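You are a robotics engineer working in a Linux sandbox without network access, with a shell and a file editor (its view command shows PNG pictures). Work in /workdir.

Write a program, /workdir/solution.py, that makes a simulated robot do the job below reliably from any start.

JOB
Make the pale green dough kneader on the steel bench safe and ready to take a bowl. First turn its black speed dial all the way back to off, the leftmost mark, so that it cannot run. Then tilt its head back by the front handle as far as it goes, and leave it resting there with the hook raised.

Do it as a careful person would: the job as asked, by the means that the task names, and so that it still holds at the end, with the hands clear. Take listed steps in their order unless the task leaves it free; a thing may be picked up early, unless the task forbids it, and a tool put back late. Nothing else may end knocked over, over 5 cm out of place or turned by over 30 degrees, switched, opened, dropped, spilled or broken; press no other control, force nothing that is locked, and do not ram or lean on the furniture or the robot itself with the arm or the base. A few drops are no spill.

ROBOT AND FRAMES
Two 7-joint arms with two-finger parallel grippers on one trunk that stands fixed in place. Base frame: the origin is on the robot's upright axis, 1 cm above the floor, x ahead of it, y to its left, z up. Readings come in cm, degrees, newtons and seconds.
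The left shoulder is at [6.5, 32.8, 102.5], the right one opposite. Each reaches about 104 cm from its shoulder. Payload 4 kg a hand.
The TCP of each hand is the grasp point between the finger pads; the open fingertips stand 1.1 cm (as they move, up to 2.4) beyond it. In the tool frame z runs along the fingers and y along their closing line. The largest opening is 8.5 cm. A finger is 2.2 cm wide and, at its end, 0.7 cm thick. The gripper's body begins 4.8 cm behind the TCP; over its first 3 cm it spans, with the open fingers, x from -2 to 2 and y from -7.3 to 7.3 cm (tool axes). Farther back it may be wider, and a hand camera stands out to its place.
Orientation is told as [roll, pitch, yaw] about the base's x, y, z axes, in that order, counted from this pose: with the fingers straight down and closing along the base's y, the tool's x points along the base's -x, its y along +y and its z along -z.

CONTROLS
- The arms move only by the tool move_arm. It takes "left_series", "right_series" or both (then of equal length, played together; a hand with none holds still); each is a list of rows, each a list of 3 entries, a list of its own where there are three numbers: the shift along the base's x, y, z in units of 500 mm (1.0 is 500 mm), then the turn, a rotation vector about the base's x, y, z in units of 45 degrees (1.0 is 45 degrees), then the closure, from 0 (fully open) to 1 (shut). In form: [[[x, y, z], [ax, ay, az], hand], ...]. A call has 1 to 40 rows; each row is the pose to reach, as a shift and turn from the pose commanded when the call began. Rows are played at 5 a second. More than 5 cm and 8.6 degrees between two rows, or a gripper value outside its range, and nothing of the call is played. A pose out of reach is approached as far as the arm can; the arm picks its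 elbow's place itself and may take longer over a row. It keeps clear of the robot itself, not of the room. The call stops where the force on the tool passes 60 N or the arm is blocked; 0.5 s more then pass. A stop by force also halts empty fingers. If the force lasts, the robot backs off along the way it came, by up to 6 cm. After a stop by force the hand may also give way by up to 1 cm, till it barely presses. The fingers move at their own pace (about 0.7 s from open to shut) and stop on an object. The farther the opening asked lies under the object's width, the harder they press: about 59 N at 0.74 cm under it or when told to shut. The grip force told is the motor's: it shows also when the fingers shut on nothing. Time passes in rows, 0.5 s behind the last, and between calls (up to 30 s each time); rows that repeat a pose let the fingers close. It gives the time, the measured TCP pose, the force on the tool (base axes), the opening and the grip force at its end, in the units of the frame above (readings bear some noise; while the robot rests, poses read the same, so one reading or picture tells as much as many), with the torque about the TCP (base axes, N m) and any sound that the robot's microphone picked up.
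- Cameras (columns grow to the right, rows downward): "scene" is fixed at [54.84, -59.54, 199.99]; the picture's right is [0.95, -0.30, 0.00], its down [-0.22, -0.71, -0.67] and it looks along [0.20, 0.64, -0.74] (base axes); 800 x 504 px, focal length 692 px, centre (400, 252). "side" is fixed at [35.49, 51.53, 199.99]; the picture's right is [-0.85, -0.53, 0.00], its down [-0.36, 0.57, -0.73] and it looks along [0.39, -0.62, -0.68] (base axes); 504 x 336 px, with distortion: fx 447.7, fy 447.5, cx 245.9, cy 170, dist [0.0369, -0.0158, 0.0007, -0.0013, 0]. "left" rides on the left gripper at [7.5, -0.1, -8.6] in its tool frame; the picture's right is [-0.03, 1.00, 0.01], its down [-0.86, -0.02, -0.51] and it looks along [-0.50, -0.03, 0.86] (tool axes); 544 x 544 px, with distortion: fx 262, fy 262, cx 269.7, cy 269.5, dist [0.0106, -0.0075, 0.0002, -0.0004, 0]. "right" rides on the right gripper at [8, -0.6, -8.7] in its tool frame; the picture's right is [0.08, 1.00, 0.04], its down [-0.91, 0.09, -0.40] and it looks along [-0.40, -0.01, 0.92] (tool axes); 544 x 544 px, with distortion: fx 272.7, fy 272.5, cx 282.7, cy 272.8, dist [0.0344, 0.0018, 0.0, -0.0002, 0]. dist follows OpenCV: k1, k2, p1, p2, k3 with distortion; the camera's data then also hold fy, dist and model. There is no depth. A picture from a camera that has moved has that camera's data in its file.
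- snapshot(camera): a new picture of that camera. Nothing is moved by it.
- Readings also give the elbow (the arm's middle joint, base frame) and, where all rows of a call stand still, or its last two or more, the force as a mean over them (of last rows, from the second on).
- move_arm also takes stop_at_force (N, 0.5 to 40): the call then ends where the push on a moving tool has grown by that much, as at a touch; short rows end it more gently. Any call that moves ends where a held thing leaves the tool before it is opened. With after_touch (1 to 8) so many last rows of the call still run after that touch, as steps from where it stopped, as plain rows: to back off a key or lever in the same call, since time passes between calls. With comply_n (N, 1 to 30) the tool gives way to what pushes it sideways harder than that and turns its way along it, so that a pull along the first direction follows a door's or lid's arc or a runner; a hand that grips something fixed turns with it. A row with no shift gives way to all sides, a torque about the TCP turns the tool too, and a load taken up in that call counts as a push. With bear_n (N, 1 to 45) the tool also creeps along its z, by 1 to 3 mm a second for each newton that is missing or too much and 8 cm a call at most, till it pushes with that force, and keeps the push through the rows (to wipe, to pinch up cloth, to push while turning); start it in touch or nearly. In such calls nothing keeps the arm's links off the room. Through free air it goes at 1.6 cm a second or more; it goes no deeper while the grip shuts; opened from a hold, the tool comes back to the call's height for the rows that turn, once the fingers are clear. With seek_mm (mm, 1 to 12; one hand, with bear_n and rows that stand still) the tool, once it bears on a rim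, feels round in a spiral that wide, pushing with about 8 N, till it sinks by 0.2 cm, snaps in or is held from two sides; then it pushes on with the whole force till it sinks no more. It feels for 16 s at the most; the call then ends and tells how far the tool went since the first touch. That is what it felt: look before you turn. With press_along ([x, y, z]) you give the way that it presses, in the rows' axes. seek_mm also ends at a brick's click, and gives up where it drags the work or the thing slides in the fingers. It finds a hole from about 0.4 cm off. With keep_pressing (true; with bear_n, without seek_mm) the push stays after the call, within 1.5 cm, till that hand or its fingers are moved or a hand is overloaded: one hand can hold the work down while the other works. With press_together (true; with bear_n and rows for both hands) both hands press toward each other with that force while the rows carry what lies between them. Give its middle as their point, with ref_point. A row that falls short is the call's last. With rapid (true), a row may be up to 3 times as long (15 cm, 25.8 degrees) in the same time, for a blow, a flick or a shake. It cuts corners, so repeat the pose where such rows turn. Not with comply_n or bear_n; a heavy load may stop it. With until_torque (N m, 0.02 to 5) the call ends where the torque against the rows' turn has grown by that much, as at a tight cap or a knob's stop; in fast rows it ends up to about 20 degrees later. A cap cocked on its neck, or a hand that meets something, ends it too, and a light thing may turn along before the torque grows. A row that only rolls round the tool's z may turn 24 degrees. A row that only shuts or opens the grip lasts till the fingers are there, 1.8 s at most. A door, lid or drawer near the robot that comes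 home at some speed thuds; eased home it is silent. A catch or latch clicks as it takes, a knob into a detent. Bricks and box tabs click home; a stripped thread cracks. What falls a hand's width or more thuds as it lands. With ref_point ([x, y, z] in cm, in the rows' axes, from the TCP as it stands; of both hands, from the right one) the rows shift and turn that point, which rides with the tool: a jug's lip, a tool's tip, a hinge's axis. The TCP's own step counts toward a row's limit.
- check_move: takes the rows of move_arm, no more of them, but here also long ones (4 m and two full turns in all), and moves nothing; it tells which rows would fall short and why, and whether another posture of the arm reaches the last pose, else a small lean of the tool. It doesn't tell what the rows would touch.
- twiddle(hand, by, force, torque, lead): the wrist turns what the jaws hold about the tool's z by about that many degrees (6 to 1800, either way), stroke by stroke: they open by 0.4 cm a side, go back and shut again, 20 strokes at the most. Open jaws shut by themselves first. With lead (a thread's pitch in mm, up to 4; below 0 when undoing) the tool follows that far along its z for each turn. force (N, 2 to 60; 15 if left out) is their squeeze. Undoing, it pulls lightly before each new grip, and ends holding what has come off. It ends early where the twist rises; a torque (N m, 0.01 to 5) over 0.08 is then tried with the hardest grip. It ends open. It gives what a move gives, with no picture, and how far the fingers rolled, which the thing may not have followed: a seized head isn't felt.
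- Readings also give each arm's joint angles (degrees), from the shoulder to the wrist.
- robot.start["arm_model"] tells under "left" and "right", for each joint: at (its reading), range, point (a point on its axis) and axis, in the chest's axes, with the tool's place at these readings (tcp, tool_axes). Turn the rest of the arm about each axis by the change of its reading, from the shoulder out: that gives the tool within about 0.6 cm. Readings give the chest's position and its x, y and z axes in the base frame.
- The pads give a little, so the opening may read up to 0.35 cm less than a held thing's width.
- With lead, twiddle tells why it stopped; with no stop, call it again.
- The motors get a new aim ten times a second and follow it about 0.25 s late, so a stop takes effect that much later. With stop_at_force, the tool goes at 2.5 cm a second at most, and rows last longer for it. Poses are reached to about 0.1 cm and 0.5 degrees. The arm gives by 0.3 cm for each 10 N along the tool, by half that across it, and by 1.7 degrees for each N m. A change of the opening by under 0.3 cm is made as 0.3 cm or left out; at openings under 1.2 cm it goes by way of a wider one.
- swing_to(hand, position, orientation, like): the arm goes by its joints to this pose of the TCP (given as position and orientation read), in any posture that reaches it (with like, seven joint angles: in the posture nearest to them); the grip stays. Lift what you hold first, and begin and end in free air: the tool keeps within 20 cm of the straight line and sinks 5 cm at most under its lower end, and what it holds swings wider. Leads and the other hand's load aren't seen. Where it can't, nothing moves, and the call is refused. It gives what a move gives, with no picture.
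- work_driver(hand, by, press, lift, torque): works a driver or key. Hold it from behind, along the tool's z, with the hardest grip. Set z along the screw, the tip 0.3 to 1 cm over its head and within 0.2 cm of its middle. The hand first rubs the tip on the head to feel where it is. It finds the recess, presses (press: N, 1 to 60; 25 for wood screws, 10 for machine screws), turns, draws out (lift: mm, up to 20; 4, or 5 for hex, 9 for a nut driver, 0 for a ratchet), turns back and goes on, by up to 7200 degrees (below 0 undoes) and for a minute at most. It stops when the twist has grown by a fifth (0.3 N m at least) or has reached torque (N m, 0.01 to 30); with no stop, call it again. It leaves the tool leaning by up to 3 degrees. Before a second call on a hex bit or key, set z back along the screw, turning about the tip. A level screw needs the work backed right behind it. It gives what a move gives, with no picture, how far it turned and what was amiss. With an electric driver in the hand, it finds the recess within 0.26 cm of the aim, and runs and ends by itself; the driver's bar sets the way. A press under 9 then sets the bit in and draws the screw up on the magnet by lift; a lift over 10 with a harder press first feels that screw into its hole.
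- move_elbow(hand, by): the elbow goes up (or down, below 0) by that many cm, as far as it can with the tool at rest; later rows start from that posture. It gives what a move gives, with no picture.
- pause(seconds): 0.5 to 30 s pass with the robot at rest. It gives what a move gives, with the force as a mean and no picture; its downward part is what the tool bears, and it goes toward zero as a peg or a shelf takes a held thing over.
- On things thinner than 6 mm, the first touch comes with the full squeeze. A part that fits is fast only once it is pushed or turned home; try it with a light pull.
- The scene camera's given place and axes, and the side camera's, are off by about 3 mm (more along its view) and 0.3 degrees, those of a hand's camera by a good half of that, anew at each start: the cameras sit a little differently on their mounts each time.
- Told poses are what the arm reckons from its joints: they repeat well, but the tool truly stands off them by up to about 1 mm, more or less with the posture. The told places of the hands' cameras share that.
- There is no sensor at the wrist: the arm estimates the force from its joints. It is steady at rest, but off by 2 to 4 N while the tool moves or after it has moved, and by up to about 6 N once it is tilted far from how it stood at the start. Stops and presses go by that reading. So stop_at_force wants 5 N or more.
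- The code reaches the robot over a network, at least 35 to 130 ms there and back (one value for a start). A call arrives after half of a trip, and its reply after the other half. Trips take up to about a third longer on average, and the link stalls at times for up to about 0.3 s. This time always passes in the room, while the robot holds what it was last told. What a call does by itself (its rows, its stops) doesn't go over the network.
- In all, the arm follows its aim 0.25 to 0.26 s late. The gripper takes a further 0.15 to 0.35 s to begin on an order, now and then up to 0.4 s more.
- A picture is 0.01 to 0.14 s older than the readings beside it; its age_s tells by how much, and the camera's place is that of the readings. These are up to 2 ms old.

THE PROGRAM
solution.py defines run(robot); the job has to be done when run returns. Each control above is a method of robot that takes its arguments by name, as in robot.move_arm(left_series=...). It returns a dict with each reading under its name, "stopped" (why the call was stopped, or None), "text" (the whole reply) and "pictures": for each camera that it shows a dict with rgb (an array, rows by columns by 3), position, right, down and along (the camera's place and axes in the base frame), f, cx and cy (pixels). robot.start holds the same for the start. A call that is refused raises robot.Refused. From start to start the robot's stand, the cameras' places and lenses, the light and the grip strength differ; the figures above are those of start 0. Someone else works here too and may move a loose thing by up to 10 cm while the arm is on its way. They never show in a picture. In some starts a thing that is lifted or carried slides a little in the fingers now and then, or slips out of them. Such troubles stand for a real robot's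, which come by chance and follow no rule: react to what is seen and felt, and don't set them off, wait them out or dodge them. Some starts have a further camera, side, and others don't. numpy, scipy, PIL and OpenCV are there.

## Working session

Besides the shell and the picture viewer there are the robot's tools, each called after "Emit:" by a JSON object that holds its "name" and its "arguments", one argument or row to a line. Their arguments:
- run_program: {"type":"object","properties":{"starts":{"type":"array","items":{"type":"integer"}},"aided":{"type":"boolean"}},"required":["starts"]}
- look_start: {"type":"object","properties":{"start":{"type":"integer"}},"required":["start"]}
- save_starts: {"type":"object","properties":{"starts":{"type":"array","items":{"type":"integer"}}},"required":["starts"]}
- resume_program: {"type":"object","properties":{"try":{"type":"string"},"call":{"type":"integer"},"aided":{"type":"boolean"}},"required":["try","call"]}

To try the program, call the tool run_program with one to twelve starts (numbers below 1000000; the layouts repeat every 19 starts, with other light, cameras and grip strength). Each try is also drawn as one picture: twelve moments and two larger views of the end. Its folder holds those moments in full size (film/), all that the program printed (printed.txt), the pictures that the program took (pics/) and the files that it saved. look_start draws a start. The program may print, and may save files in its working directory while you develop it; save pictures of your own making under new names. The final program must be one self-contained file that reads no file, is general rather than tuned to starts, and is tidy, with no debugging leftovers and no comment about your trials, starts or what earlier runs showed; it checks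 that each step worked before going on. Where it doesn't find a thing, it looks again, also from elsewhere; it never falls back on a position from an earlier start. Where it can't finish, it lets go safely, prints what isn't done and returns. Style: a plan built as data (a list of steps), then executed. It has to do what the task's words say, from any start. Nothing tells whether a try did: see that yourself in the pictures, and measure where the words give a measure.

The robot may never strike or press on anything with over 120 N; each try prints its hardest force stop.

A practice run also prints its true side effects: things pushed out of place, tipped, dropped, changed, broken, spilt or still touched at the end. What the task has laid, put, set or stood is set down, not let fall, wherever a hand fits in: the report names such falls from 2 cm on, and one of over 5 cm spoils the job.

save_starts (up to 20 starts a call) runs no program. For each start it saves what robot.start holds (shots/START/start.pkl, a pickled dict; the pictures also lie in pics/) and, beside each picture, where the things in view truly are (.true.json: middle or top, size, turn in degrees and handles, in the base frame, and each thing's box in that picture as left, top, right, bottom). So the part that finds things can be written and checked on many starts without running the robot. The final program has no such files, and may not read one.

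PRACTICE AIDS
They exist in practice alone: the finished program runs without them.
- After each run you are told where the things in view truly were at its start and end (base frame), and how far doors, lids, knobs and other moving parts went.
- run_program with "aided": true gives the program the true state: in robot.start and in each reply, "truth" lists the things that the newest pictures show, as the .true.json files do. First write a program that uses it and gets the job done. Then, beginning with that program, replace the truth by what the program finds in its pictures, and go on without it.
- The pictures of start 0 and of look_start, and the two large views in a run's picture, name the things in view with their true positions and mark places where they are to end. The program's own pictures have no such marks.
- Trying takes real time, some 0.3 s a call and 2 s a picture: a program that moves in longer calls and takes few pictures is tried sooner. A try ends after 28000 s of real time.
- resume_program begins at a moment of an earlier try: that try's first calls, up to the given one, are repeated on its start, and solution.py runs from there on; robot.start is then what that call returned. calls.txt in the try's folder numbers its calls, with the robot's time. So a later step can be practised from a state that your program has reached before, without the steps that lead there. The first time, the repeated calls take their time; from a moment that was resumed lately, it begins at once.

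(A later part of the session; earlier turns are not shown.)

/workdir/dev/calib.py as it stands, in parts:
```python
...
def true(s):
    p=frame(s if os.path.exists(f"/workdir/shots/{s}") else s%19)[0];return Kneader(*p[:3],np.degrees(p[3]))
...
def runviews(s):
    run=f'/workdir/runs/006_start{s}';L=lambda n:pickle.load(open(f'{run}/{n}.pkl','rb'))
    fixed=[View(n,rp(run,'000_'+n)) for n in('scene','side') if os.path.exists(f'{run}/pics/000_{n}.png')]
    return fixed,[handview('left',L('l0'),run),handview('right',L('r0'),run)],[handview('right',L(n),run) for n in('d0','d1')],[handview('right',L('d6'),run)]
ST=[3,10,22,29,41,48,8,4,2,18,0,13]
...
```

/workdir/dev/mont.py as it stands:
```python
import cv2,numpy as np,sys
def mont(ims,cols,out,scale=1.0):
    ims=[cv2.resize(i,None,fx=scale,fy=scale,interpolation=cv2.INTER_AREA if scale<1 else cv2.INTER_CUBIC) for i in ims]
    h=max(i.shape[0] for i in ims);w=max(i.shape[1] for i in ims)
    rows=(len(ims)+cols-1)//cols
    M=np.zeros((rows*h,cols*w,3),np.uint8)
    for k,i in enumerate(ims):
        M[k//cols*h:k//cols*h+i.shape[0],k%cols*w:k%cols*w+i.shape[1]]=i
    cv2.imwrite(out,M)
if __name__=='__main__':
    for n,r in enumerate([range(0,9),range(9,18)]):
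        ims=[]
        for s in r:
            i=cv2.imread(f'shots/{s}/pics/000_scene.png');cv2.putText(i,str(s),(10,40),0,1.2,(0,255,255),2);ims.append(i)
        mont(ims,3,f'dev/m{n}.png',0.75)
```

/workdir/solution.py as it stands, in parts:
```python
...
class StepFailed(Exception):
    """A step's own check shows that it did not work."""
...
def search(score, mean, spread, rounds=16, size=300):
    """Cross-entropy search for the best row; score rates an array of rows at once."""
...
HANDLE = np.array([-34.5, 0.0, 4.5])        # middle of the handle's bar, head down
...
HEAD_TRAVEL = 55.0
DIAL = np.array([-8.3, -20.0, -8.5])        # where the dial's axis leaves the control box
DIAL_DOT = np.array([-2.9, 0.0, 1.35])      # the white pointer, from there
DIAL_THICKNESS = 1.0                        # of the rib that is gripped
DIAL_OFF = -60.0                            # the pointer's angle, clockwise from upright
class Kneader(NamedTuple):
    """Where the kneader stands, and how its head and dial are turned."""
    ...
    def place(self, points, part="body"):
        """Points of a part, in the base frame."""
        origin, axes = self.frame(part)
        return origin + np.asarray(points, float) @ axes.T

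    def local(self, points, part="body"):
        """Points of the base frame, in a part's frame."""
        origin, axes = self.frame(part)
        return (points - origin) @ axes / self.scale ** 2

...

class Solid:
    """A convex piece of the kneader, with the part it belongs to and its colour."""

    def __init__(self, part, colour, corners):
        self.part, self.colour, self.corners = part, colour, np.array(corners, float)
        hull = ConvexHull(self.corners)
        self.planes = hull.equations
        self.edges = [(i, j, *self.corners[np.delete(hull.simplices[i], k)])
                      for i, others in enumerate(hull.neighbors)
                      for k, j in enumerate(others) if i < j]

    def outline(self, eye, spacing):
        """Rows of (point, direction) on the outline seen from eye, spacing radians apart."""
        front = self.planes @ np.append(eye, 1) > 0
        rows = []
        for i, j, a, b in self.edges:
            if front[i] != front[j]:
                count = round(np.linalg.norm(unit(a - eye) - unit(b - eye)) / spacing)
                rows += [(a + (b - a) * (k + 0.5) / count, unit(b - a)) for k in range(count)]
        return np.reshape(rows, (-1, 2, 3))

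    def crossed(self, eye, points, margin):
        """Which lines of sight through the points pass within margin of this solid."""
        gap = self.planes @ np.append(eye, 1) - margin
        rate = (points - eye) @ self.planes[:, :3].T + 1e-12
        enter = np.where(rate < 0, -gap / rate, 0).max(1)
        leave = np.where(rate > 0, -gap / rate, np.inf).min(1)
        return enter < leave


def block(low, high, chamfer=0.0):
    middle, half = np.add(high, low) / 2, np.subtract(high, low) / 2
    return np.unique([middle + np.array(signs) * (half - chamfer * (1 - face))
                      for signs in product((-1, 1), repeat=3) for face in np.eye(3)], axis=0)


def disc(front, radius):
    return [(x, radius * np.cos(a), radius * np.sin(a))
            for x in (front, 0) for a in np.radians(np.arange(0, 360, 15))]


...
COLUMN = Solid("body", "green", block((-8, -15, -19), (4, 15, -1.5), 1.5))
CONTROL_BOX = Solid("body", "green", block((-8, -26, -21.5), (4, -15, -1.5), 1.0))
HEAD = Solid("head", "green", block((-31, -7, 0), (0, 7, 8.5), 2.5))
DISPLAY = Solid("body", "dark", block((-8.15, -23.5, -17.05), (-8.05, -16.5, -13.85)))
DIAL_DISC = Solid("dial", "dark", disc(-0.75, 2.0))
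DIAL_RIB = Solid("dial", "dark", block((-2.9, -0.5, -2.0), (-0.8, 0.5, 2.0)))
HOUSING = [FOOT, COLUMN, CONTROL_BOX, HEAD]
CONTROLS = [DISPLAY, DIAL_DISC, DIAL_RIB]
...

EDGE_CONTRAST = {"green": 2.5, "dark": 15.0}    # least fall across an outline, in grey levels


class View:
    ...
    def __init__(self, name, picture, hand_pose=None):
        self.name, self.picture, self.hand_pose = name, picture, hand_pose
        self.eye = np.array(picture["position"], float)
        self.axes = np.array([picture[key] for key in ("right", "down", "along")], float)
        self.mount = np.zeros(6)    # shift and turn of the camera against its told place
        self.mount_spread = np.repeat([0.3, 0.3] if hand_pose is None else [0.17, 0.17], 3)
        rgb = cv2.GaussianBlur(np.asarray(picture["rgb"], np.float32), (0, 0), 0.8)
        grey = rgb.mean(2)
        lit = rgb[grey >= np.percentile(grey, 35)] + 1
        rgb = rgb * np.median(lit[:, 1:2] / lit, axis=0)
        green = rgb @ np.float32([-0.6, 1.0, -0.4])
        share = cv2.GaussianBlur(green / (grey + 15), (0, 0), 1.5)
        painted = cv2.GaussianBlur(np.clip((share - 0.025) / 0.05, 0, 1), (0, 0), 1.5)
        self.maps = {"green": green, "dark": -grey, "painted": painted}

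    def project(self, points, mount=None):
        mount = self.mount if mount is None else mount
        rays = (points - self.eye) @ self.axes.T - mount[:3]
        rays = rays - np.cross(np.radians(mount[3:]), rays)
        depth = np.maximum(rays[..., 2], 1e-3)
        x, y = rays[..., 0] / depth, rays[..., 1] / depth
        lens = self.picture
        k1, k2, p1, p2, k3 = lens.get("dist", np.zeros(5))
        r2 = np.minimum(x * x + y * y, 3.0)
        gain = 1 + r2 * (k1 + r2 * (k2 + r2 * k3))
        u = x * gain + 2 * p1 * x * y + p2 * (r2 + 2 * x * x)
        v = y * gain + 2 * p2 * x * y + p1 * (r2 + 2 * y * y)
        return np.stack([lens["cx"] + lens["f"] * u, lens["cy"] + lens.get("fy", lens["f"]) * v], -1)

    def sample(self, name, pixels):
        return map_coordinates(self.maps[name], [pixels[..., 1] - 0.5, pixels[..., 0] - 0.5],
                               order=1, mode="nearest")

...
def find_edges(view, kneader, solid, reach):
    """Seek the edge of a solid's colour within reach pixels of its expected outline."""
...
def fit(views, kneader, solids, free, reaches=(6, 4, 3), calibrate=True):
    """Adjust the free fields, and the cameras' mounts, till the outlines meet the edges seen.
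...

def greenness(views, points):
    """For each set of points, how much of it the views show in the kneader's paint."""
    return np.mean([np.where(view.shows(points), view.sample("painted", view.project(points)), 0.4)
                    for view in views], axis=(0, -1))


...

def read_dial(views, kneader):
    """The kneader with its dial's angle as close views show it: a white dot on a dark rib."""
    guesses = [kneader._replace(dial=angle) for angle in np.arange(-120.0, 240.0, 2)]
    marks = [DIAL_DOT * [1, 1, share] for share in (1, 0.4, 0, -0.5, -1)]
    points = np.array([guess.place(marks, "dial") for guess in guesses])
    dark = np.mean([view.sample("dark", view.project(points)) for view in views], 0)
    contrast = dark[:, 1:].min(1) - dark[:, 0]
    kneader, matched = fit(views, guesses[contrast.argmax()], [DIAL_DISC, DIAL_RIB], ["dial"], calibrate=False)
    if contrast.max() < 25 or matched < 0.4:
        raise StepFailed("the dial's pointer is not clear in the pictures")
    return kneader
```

View /workdir/dev/a.png

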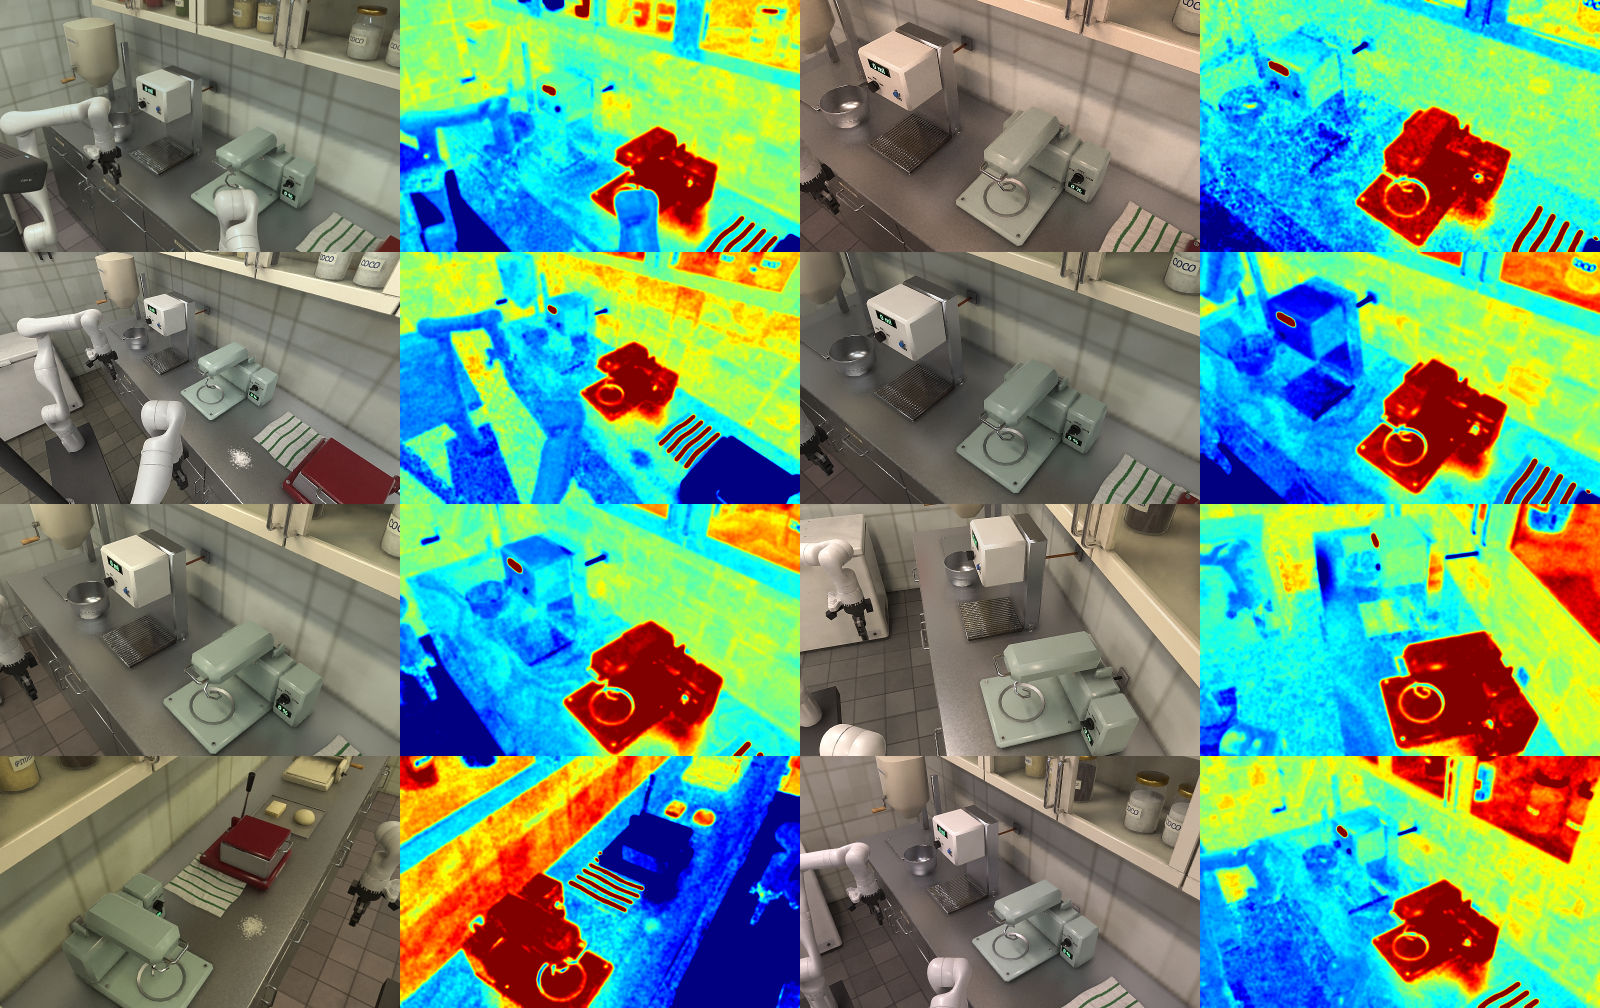

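```bash
cd /workdir && python - <<'E'
s=open('solution.py').read()
a=s.index('        green = rgb @');b=s.index('    def project(')
s=s[:a]+'''        green = rgb @ np.float32([-0.75, 1.0, -0.25])
        self.maps = {"green": green, "dark": -grey}
        share = cv2.resize(green / (grey + 15), None, fx=1 / COARSE, fy=1 / COARSE, interpolation=cv2.INTER_AREA)
        level = max(np.percentile(cv2.medianBlur(share, 5), 98.5), 0.02)
        self.paint = np.clip((share / level - 0.4) / 0.2, -1, 1)    # 1 on the kneader, -1 off it

'''+s[b:]
s=s.replace('''in grey levels
''','''in grey levels
COARSE = 4                                      # pixels to a cell of the map of the paint
''')
a=s.index('def greenness(');b=s.index('def read_dial(')
s=s[:a]+'''def overlap(views, guesses):
    """For each guess at the kneader, how well its silhouette covers the paint in the views."""
    corners = np.array([[guess.place(solid.corners, solid.part) for solid in HOUSING] for guess in guesses])
    scores = np.zeros(len(guesses))
    for view in views:
        painted = max(np.sum(view.paint > 0), 200)
        for k, solids in enumerate(np.int32(view.project(corners) / COARSE)):
            silhouette = np.zeros(view.paint.shape, np.uint8)
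            for pixels in solids:
                cv2.fillConvexPoly(silhouette, cv2.convexHull(pixels), 1)
            scores[k] += view.paint[silhouette > 0].sum() / painted
    return scores / len(views)


def locate(views):
    """The kneader, from a search of the space before the robot and a fit to its edges."""
    def guess(row):
        return Kneader(*row[:4], np.clip(row[4], 0, HEAD_TRAVEL))

    rough = guess(search(lambda rows: overlap(views, [guess(row) for row in rows]),
                         mean=[100, 0, 105, 0, 10], spread=[15, 25, 10, 15, 15], size=200))
    kneader, matched = fit(views, rough, HOUSING, [*PLACE, "tilt"], (14, 9, 6, 4, 3))
    if matched < 0.35:
        raise StepFailed("the kneader is not clear in the pictures")
    return kneader


def read_tilt(views, kneader):
    """The kneader with its head's tilt as the views show it."""
    guesses = [kneader._replace(tilt=tilt) for tilt in np.arange(0, HEAD_TRAVEL + 15)]
    rough = guesses[overlap(views, guesses).argmax()]
    kneader, matched = fit(views, rough, [HEAD], ["tilt"], (12, 6, 3), calibrate=False)
    if matched < 0.3:
        raise StepFailed("the head's outline is not clear in the pictures")
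    return kneader


'''+s[b:]
s=s.replace('''class Solid:''','''PLACE = ("x", "y", "z", "yaw", "scale")     # the fields that tell where the body stands


class Solid:''')
open('solution.py','w').write(s)
E
cd dev && cat > v1.py <<'E'
from calib import *
import time
from multiprocessing import Pool
def err(k,t): return np.r_[np.array(k[:5])-t[:5],k.scale,k.place(HANDLE,'head')-t.place(HANDLE,'head')]
log={}
f0=S.fit
def f1(vs,k,*a,**kw):
    r=f0(vs,k,*a,**kw);log['rough']=k;log['m']=r[1];return r[0],1
S.fit=f1
def one(s):
    a,b,c,d=runviews(s);t=true(s);o=[]
    for nm,vs in (('all',a+b),('nos',a[:1]+b)):
        for v in vs:v.mount=np.zeros(6)
        t0=time.time();k=locate(vs)
        o.append(f"{s} {nm} {err(log['rough'],t)[:5].round(1)} | {err(k,t)} {log['m']:.2f} {time.time()-t0:.1f}")
    return '\n'.join(o)
if __name__=='__main__':
    cv2.setNumThreads(1)
    for r in Pool(4).map(one,ST):print(r)
E
nproc; OMP_NUM_THREADS=1 OPENBLAS_NUM_THREADS=1 python v1.py
```

```text
2
3 all [ 0.3 -0.6 -0.3 -1.4  0. ] | [-0.57 -0.01  0.31 -0.14  0.01  0.99 -0.31  0.06  0.28] 0.74 4.0
3 nos [ 0.3 -0.3 -0.5 -0.9  1.2] | [-0.66 -0.04  0.33 -0.07  0.04  0.99 -0.36 -0.01  0.31] 0.74 3.1
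10 all [ 0.4 -0.3 -0.9 -0.5  1.6] | [ 0.18 -0.04 -0.24 -0.23  0.21  1.    0.11  0.09 -0.1 ] 0.82 12.1
10 nos [ 0.3  0.  -0.5 -0.   0. ] | [ 0.31 -0.07 -0.27 -0.18  0.21  1.01  0.15  0.05 -0.12] 0.78 11.1
22 all [ 0.9 -0.8 -0.7 -1.8  1.2] | [-0.19 -0.25  0.12 -0.24  0.24  0.99  0.06 -0.12  0.24] 0.58 3.9
22 nos [ 0.9 -0.8 -0.8 -1.2  1.7] | [-0.23 -0.26  0.13 -0.26  0.25  0.99  0.04 -0.12  0.24] 0.55 2.7
29 all [ 0.1 -0.3 -0.4 -0.4  0. ] | [-0.18 -0.27  0.09 -0.33  0.18  1.   -0.02 -0.07  0.18] 0.85 8.6
29 nos [-0.  -0.3 -0.3 -0.6  0. ] | [-0.2  -0.26  0.1  -0.34  0.17  1.   -0.03 -0.06  0.18] 0.87 7.3
41 all [ 0.5 -0.2 -0.6 -0.7  0. ] | [-0.06  0.06  0.08 -0.11  0.11  1.    0.08  0.11  0.13] 0.91 5.4
41 nos [ 0.6 -0.2 -0.5 -0.4  1. ] | [-0.08  0.05  0.08 -0.11  0.11  1.    0.08  0.1   0.13] 0.93 4.3
48 all [ 0.  -1.5 -0.4 -2.7  0. ] | [-0.35 -0.03  0.19  0.06 -0.03  0.99 -0.18 -0.07  0.15] 0.73 6.7
48 nos [ 0.2 -1.1 -0.3 -1.9  0. ] | [-0.36 -0.02  0.21  0.05 -0.04  0.99 -0.18 -0.06  0.16] 0.72 5.7
8 all [-0.1 -0.2 -0.1 -0.1  0. ] | [-0.36 -0.02  0.57 -0.06  0.01  1.   -0.23 -0.    0.56] 0.90 6.0
8 nos [ 0.1 -0.1  0.  -0.6  0. ] | [-0.26 -0.04  0.57 -0.11 -0.02  1.   -0.19  0.02  0.56] 0.91 4.8
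4 all [ 0.5 -0.8 -0.5 -1.8  0. ] | [-0.38  0.06  0.2   0.06  0.11  0.99 -0.08  0.05  0.23] 0.90 4.5
4 nos [ 0.5 -0.8 -0.5 -2.   0. ] | [-0.47  0.05  0.25  0.05  0.08  0.99 -0.12  0.04  0.25] 0.90 3.5
2 all [ 0.9 -0.9 -0.5 -1.9  0. ] | [-0.03 -0.09  0.11 -0.27  0.12  1.    0.1   0.06  0.17] 0.77 8.9
2 nos [ 0.8 -0.9 -0.4 -1.8  0. ] | [-0.04 -0.08  0.12 -0.26  0.12  1.    0.1   0.07  0.17] 0.79 5.8
18 all [ 0.2  0.  -0.5  0.1  0. ] | [-0.27  0.14 -0.04  0.09  0.15  1.   -0.13  0.07  0.03] 0.87 6.5
18 nos [ 0.2 -0.  -0.5 -0.1  0. ] | [-0.23  0.15 -0.04  0.09  0.15  1.   -0.11  0.09  0.03] 0.87 4.2
0 all [ 0.3 -0.9 -1.  -0.6  0. ] | [ 0.02 -0.1  -0.3  -0.01  0.2   1.    0.08 -0.09 -0.18] 0.91 3.9
0 nos [ 0.2 -1.  -0.9 -0.9  0. ] | [ 0.1  -0.05 -0.33 -0.01  0.19  1.    0.1  -0.05 -0.21] 0.92 2.8
13 all [-0.  -1.1 -0.6 -2.5  1.8] | [-0.58  0.06  0.47 -0.22  0.07  0.99 -0.26  0.16  0.47] 0.77 3.9
13 nos [ 0.  -0.8 -0.2 -2.3  0. ] | [-0.6   0.03  0.49 -0.21  0.08  0.99 -0.25  0.11  0.49] 0.76 2.1
```

```bash
cd /workdir/dev && cat > v4.py <<'E'
from calib import *
for s in (100,119,138,101,120,103,122):print(s,np.array(true(s)[:4])-true(s%19)[:4])
def err(k,t): return np.r_[k.yaw-t.yaw,k.scale,k.place(DIAL+[-2,0,0])-t.place(DIAL+[-2,0,0])]
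for s in ST:
    a,b,c,d=runviews(s);t=true(s)
    k,_=fit(a+b,t,HOUSING,[*PLACE,'tilt'],(6,4,3));e0=err(k,t)
    k1,m1=fit(c,k,[CONTROL_BOX,COLUMN,DISPLAY,DIAL_DISC],['y','z'],(14,8,4),calibrate=False)
    k1=read_dial(c,k1)
    k2,m2=fit(a+b+c,k1,HOUSING+CONTROLS,[*PLACE,'dial'],(8,4,3))
    for v in d:v.mount=c[0].mount
    k3=read_dial(d,k2)
    print(s,e0[2:],err(k1,t)[2:],round(m1,2),round(k1.dial,1),err(k2,t),k2.place(HANDLE,'head')-t.place(HANDLE,'head'),round(m2,2),round(k2.dial,1),round(k3.dial,1))
E
python v4.py
```

```text
100 [0. 0. 0. 0.]
119 [0. 0. 0. 0.]
138 [0. 0. 0. 0.]
101 [0. 0. 0. 0.]
120 [0. 0. 0. 0.]
103 [0. 0. 0. 0.]
122 [0. 0. 0. 0.]Traceback (most recent call last):
  File "/workdir/dev/v4.py", line 11, in <module>
    k3=read_dial(d,k2)
  File "/workdir/solution.py", line 347, in read_dial
    raise StepFailed("the dial's pointer is not clear in the pictures")
solution.StepFailed: the dial's pointer is not clear in the pictures
```

```bash
cd /workdir/dev && cat > draw.py <<'E'
from calib import *
from mont import mont
def draw(v,k,solids=HOUSING+CONTROLS,reach=3,zoom=1,at=None,half=70):
    im=cv2.resize(np.ascontiguousarray(v.picture['rgb'][...,::-1]),None,fx=zoom,fy=zoom,interpolation=cv2.INTER_CUBIC)
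    for so in solids:
        rows=so.outline(k.local(v.eye,so.part),6/v.picture['f'])
        for p in v.project(k.place(rows[:,0],so.part)):cv2.circle(im,tuple(int(x) for x in np.clip(p*zoom,-9999,9999)),1,(0,0,255),-1)
        for p in find_edges(v,k,so,reach).pixels:cv2.circle(im,tuple(int(x) for x in p*zoom),1,(0,255,255),-1)
    if at is not None:
        c=(v.project(at)*zoom).astype(int);h=half*zoom
        im=cv2.copyMakeBorder(im,h,h,h,h,cv2.BORDER_CONSTANT)[c[1]:c[1]+2*h,c[0]:c[0]+2*h]
    return im
E
cat > v5.py <<'E'
from draw import *
ims=[]
for s in (3,8,13,22):
    a,b,c,d=runviews(s);t=true(s)._replace(dial=60)
    k,m=fit(a+b+c,t,HOUSING+CONTROLS,[*PLACE,'dial'],(8,4,3))
    for v in d:v.mount=c[0].mount
    for v in c+d:
        kk=k._replace(dial=-60) if v in d else k
        ims.append(draw(v,kk,zoom=3,at=k.place(DIAL+[-1,0,0]),half=65))
    print(s,np.array(k)-t,m,fit(d,kk,[DIAL_DISC,DIAL_RIB],['dial'],calibrate=False), d[0].sample('dark',d[0].project(kk.place([DIAL_DOT*[1,1,x] for x in (1,.4,0,-.5,-1)],'dial'))))
mont(ims,3,'a.png')
E
python v5.py
```

```text
3 [-0.2  -0.07 -0.03 -0.03  0.   -0.37 -0.  ] 0.7556179775280899 (Kneader(x=np.float64(112.29796393637403), y=np.float64(-0.9770391827509297), z=np.float64(109.42346826486711), yaw=np.float64(-2.965445901435126), tilt=0.0, dial=np.float64(-63.315878908329935), scale=np.float64(0.9982254903420545)), np.float64(0.8108108108108109)) [-143.33  -25.16  -24.87  -25.32  -25.18]
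8 [-0.13 -0.08  0.17 -0.01  0.   -0.41 -0.  ] 0.8969359331476323 (Kneader(x=np.float64(107.38076690343703), y=np.float64(-11.27382518456923), z=np.float64(109.06961703720715), yaw=np.float64(-6.849178685119691), tilt=0.0, dial=np.float64(-59.823096867947314), scale=np.float64(0.9998007079542329)), np.float64(0.9166666666666666)) [-160.92  -22.71  -22.56  -21.91  -22.68]
13 [-0.13 -0.03  0.28 -0.01  0.   -0.55 -0.  ] 0.8108504398826979 (Kneader(x=np.float64(109.76318920470962), y=np.float64(-5.892725977156928), z=np.float64(110.39521068733616), yaw=np.float64(-6.78700976610167), tilt=0.0, dial=np.float64(-58.67616714488098), scale=np.float64(0.996252308690777)), np.float64(0.9090909090909091)) [-203.24  -31.59  -30.87  -31.5   -32.57]
22 [ 0.02 -0.12  0.11  0.23  0.    0.14 -0.  ] 0.6563814866760168 (Kneader(x=np.float64(112.51904876959013), y=np.float64(-1.028635207171121), z=np.float64(109.5576422650103), yaw=np.float64(-2.6965720934388564), tilt=0.0, dial=np.float64(-61.44202478723577), scale=np.float64(0.9962894976553058)), np.float64(0.8709677419354839)) [-144.19  -20.39  -20.3   -21.08  -21.26]
```

View /workdir/dev/a.png

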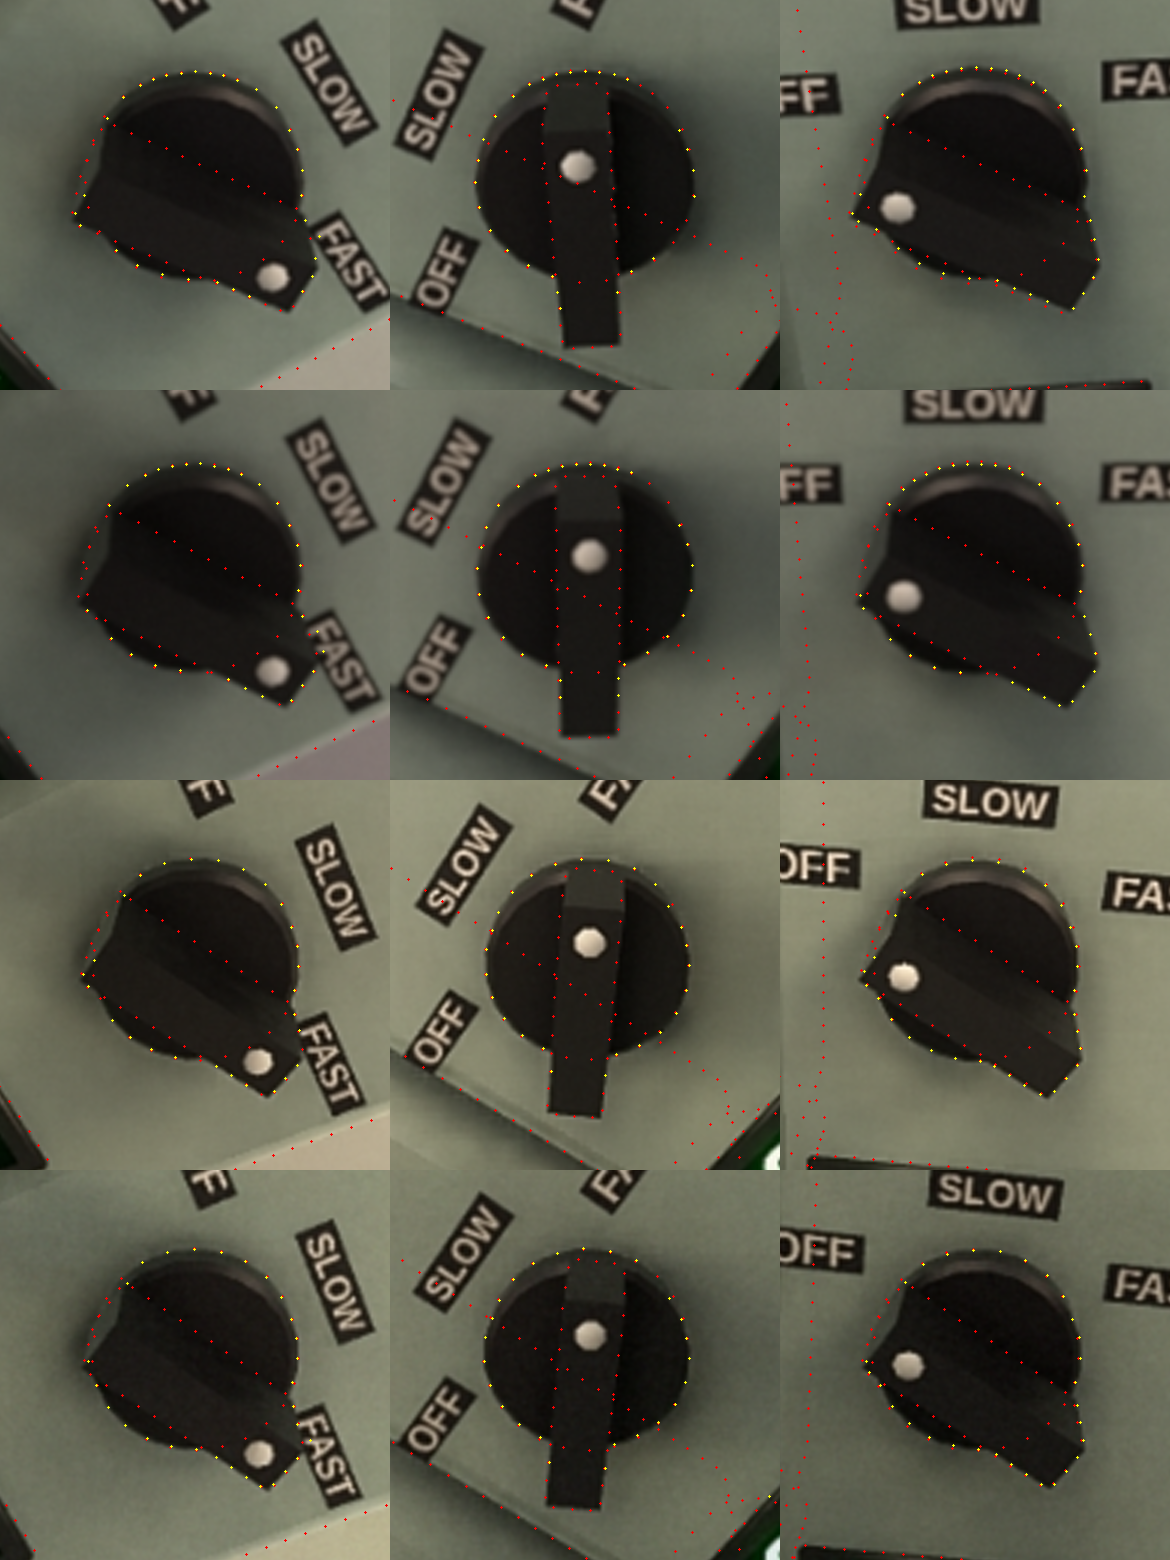

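```bash
cd /workdir && python - <<'E'
s=open('solution.py').read()
a=s.index('def read_dial(')
s=s[:a]+'''def read_dial(views, kneader):
    """The kneader with its dial's angle as close views show it: a white dot ringed with black."""
    spots = np.array(list(product([DIAL_FRONT], *[np.arange(-2.2, 2.2, 0.05)] * 2)))
    offsets = []
    for view in views:
        dark = view.sample("dark", view.project(kneader.place(DIAL + spots)))
        around = view.sample("dark", view.project(kneader.place(DIAL + spots[:, None] + ring(0, 0.42))))
        contrast = around.min(1) - dark
        if contrast.max() > 25:
            offsets.append(spots[contrast > 0.8 * contrast.max()].mean(0))
    if not offsets or np.ptp(offsets, axis=0).max() > 1.0:
        raise StepFailed("the dial's pointer is not clear in the pictures")
    _, left, up = np.mean(offsets, 0)
    return kneader._replace(dial=np.degrees(np.arctan2(-left, up)))
'''
a=s.index('def disc(');b=s.index('FOOT =')
s=s[:a]+'''def ring(x, radius):
    return [(x, radius * np.cos(a), radius * np.sin(a)) for a in np.radians(np.arange(0, 360, 15))]


'''+s[b:]
s=s.replace('disc(-0.75, 2.0)','ring(-0.75, 2.0) + ring(0, 2.0)')
s=s.replace('''DIAL_DOT = np.array([-2.9, 0.0, 1.35])      # the white pointer, from there
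''','''DIAL_FRONT = -2.9                           # from there to the face that bears the pointer
''').replace('block((-2.9, -0.5','block((DIAL_FRONT, -0.5')
open('solution.py','w').write(s)
E
cd dev; cat > v4.py <<'E'
from calib import *
def err(k,t): return np.r_[k.yaw-t.yaw,k.scale,k.place(DIAL+[-2,0,0])-t.place(DIAL+[-2,0,0])]
for s in ST:
    a,b,c,d=runviews(s);t=true(s)
    k,_=fit(a+b,t,HOUSING,[*PLACE,'tilt'],(6,4,3));e0=err(k,t)
    for v in c:v.mount=b[1].mount
    k1=read_dial(c,k)
    k2,m1=fit(c,k1,CONTROLS,['y','z','dial'],(14,8,4),calibrate=False)
    k2,m2=fit(a+b+c,k2,HOUSING+CONTROLS,[*PLACE,'dial'],(8,6,4,3))
    for v in d:v.mount=c[0].mount
    k3=read_dial(d,k2)
    print(s,e0[2:],round(k1.dial,1),round(m1,2),err(k2,t),k2.place(HANDLE,'head')-t.place(HANDLE,'head'),round(m2,2),round(k2.dial,1),round(read_dial(c,k2).dial,1),round(k3.dial,1))
E
python v4.py
```

```text
3 [-0.53  0.16  0.37] 66.6 0.44 [-0.03  1.   -0.19 -0.03 -0.01] [-0.13 -0.05 -0.03] 0.76 59.6 57.9 -54.7
10 [ 0.07 -0.05 -0.27] 51.3 0.77 [-0.08  1.    0.08 -0.01 -0.02] [0.12 0.02 0.11] 0.84 59.5 58.5 -58.8
22 [-0.2  -0.07  0.18] 54.2 0.49 [ 0.29  0.99  0.08 -0.09  0.14] [ 0.11 -0.32  0.22] 0.66 60.0 58.6 -57.4
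29 [-0.25 -0.12  0.13] 64.3 0.59 [-0.22  1.   -0.01 -0.05 -0.19] [ 0.1   0.02 -0.09] 0.85 60.1 57.8 -56.9
41 [-0.06  0.15  0.11] 60.0 0.48 [-0.02  1.    0.07 -0.03  0.09] [ 0.16 -0.09  0.12] 0.89 60.0 58.9 -58.8
48 [-0.27  0.06  0.24] 65.5 0.76 [-0.14  1.   -0.09 -0.1   0.02] [-0.03 -0.05 -0.01] 0.75 60.5 57.7 -62.4
8 [-0.33  0.06  0.6 ] 68.6 0.55 [-0.01  1.   -0.14 -0.07  0.17] [-0.13 -0.07  0.17] 0.9 59.6 58.5 -59.1
4 [-0.28  0.23  0.27] 65.8 0.47 [ 0.14  1.    0.08  0.02 -0.05] [ 0.13 -0.1  -0.02] 0.91 60.2 58.0 -58.4
2 [-0.08  0.02  0.14] 58.8 0.67 [-0.09  1.    0.11 -0.03  0.  ] [ 0.19 -0.02  0.06] 0.77 59.7 58.4 -56.9
18 [-0.19  0.19 -0.01] 59.4 0.53 [ 0.12  1.   -0.02 -0.03  0.05] [ 0.   -0.13  0.1 ] 0.86 60.0 58.5 -58.6
0 [ 0.03 -0.08 -0.29] 47.4 0.73 [ 0.1   1.   -0.01  0.01  0.07] [ 0.08 -0.12  0.13] 0.9 59.4 58.1 -61.1
13 [-0.54  0.27  0.54] 62.0 0.39 [ 0.    1.   -0.09  0.05  0.31] [ 0.   -0.05  0.3 ] 0.81 59.5 58.6 -60.2
```

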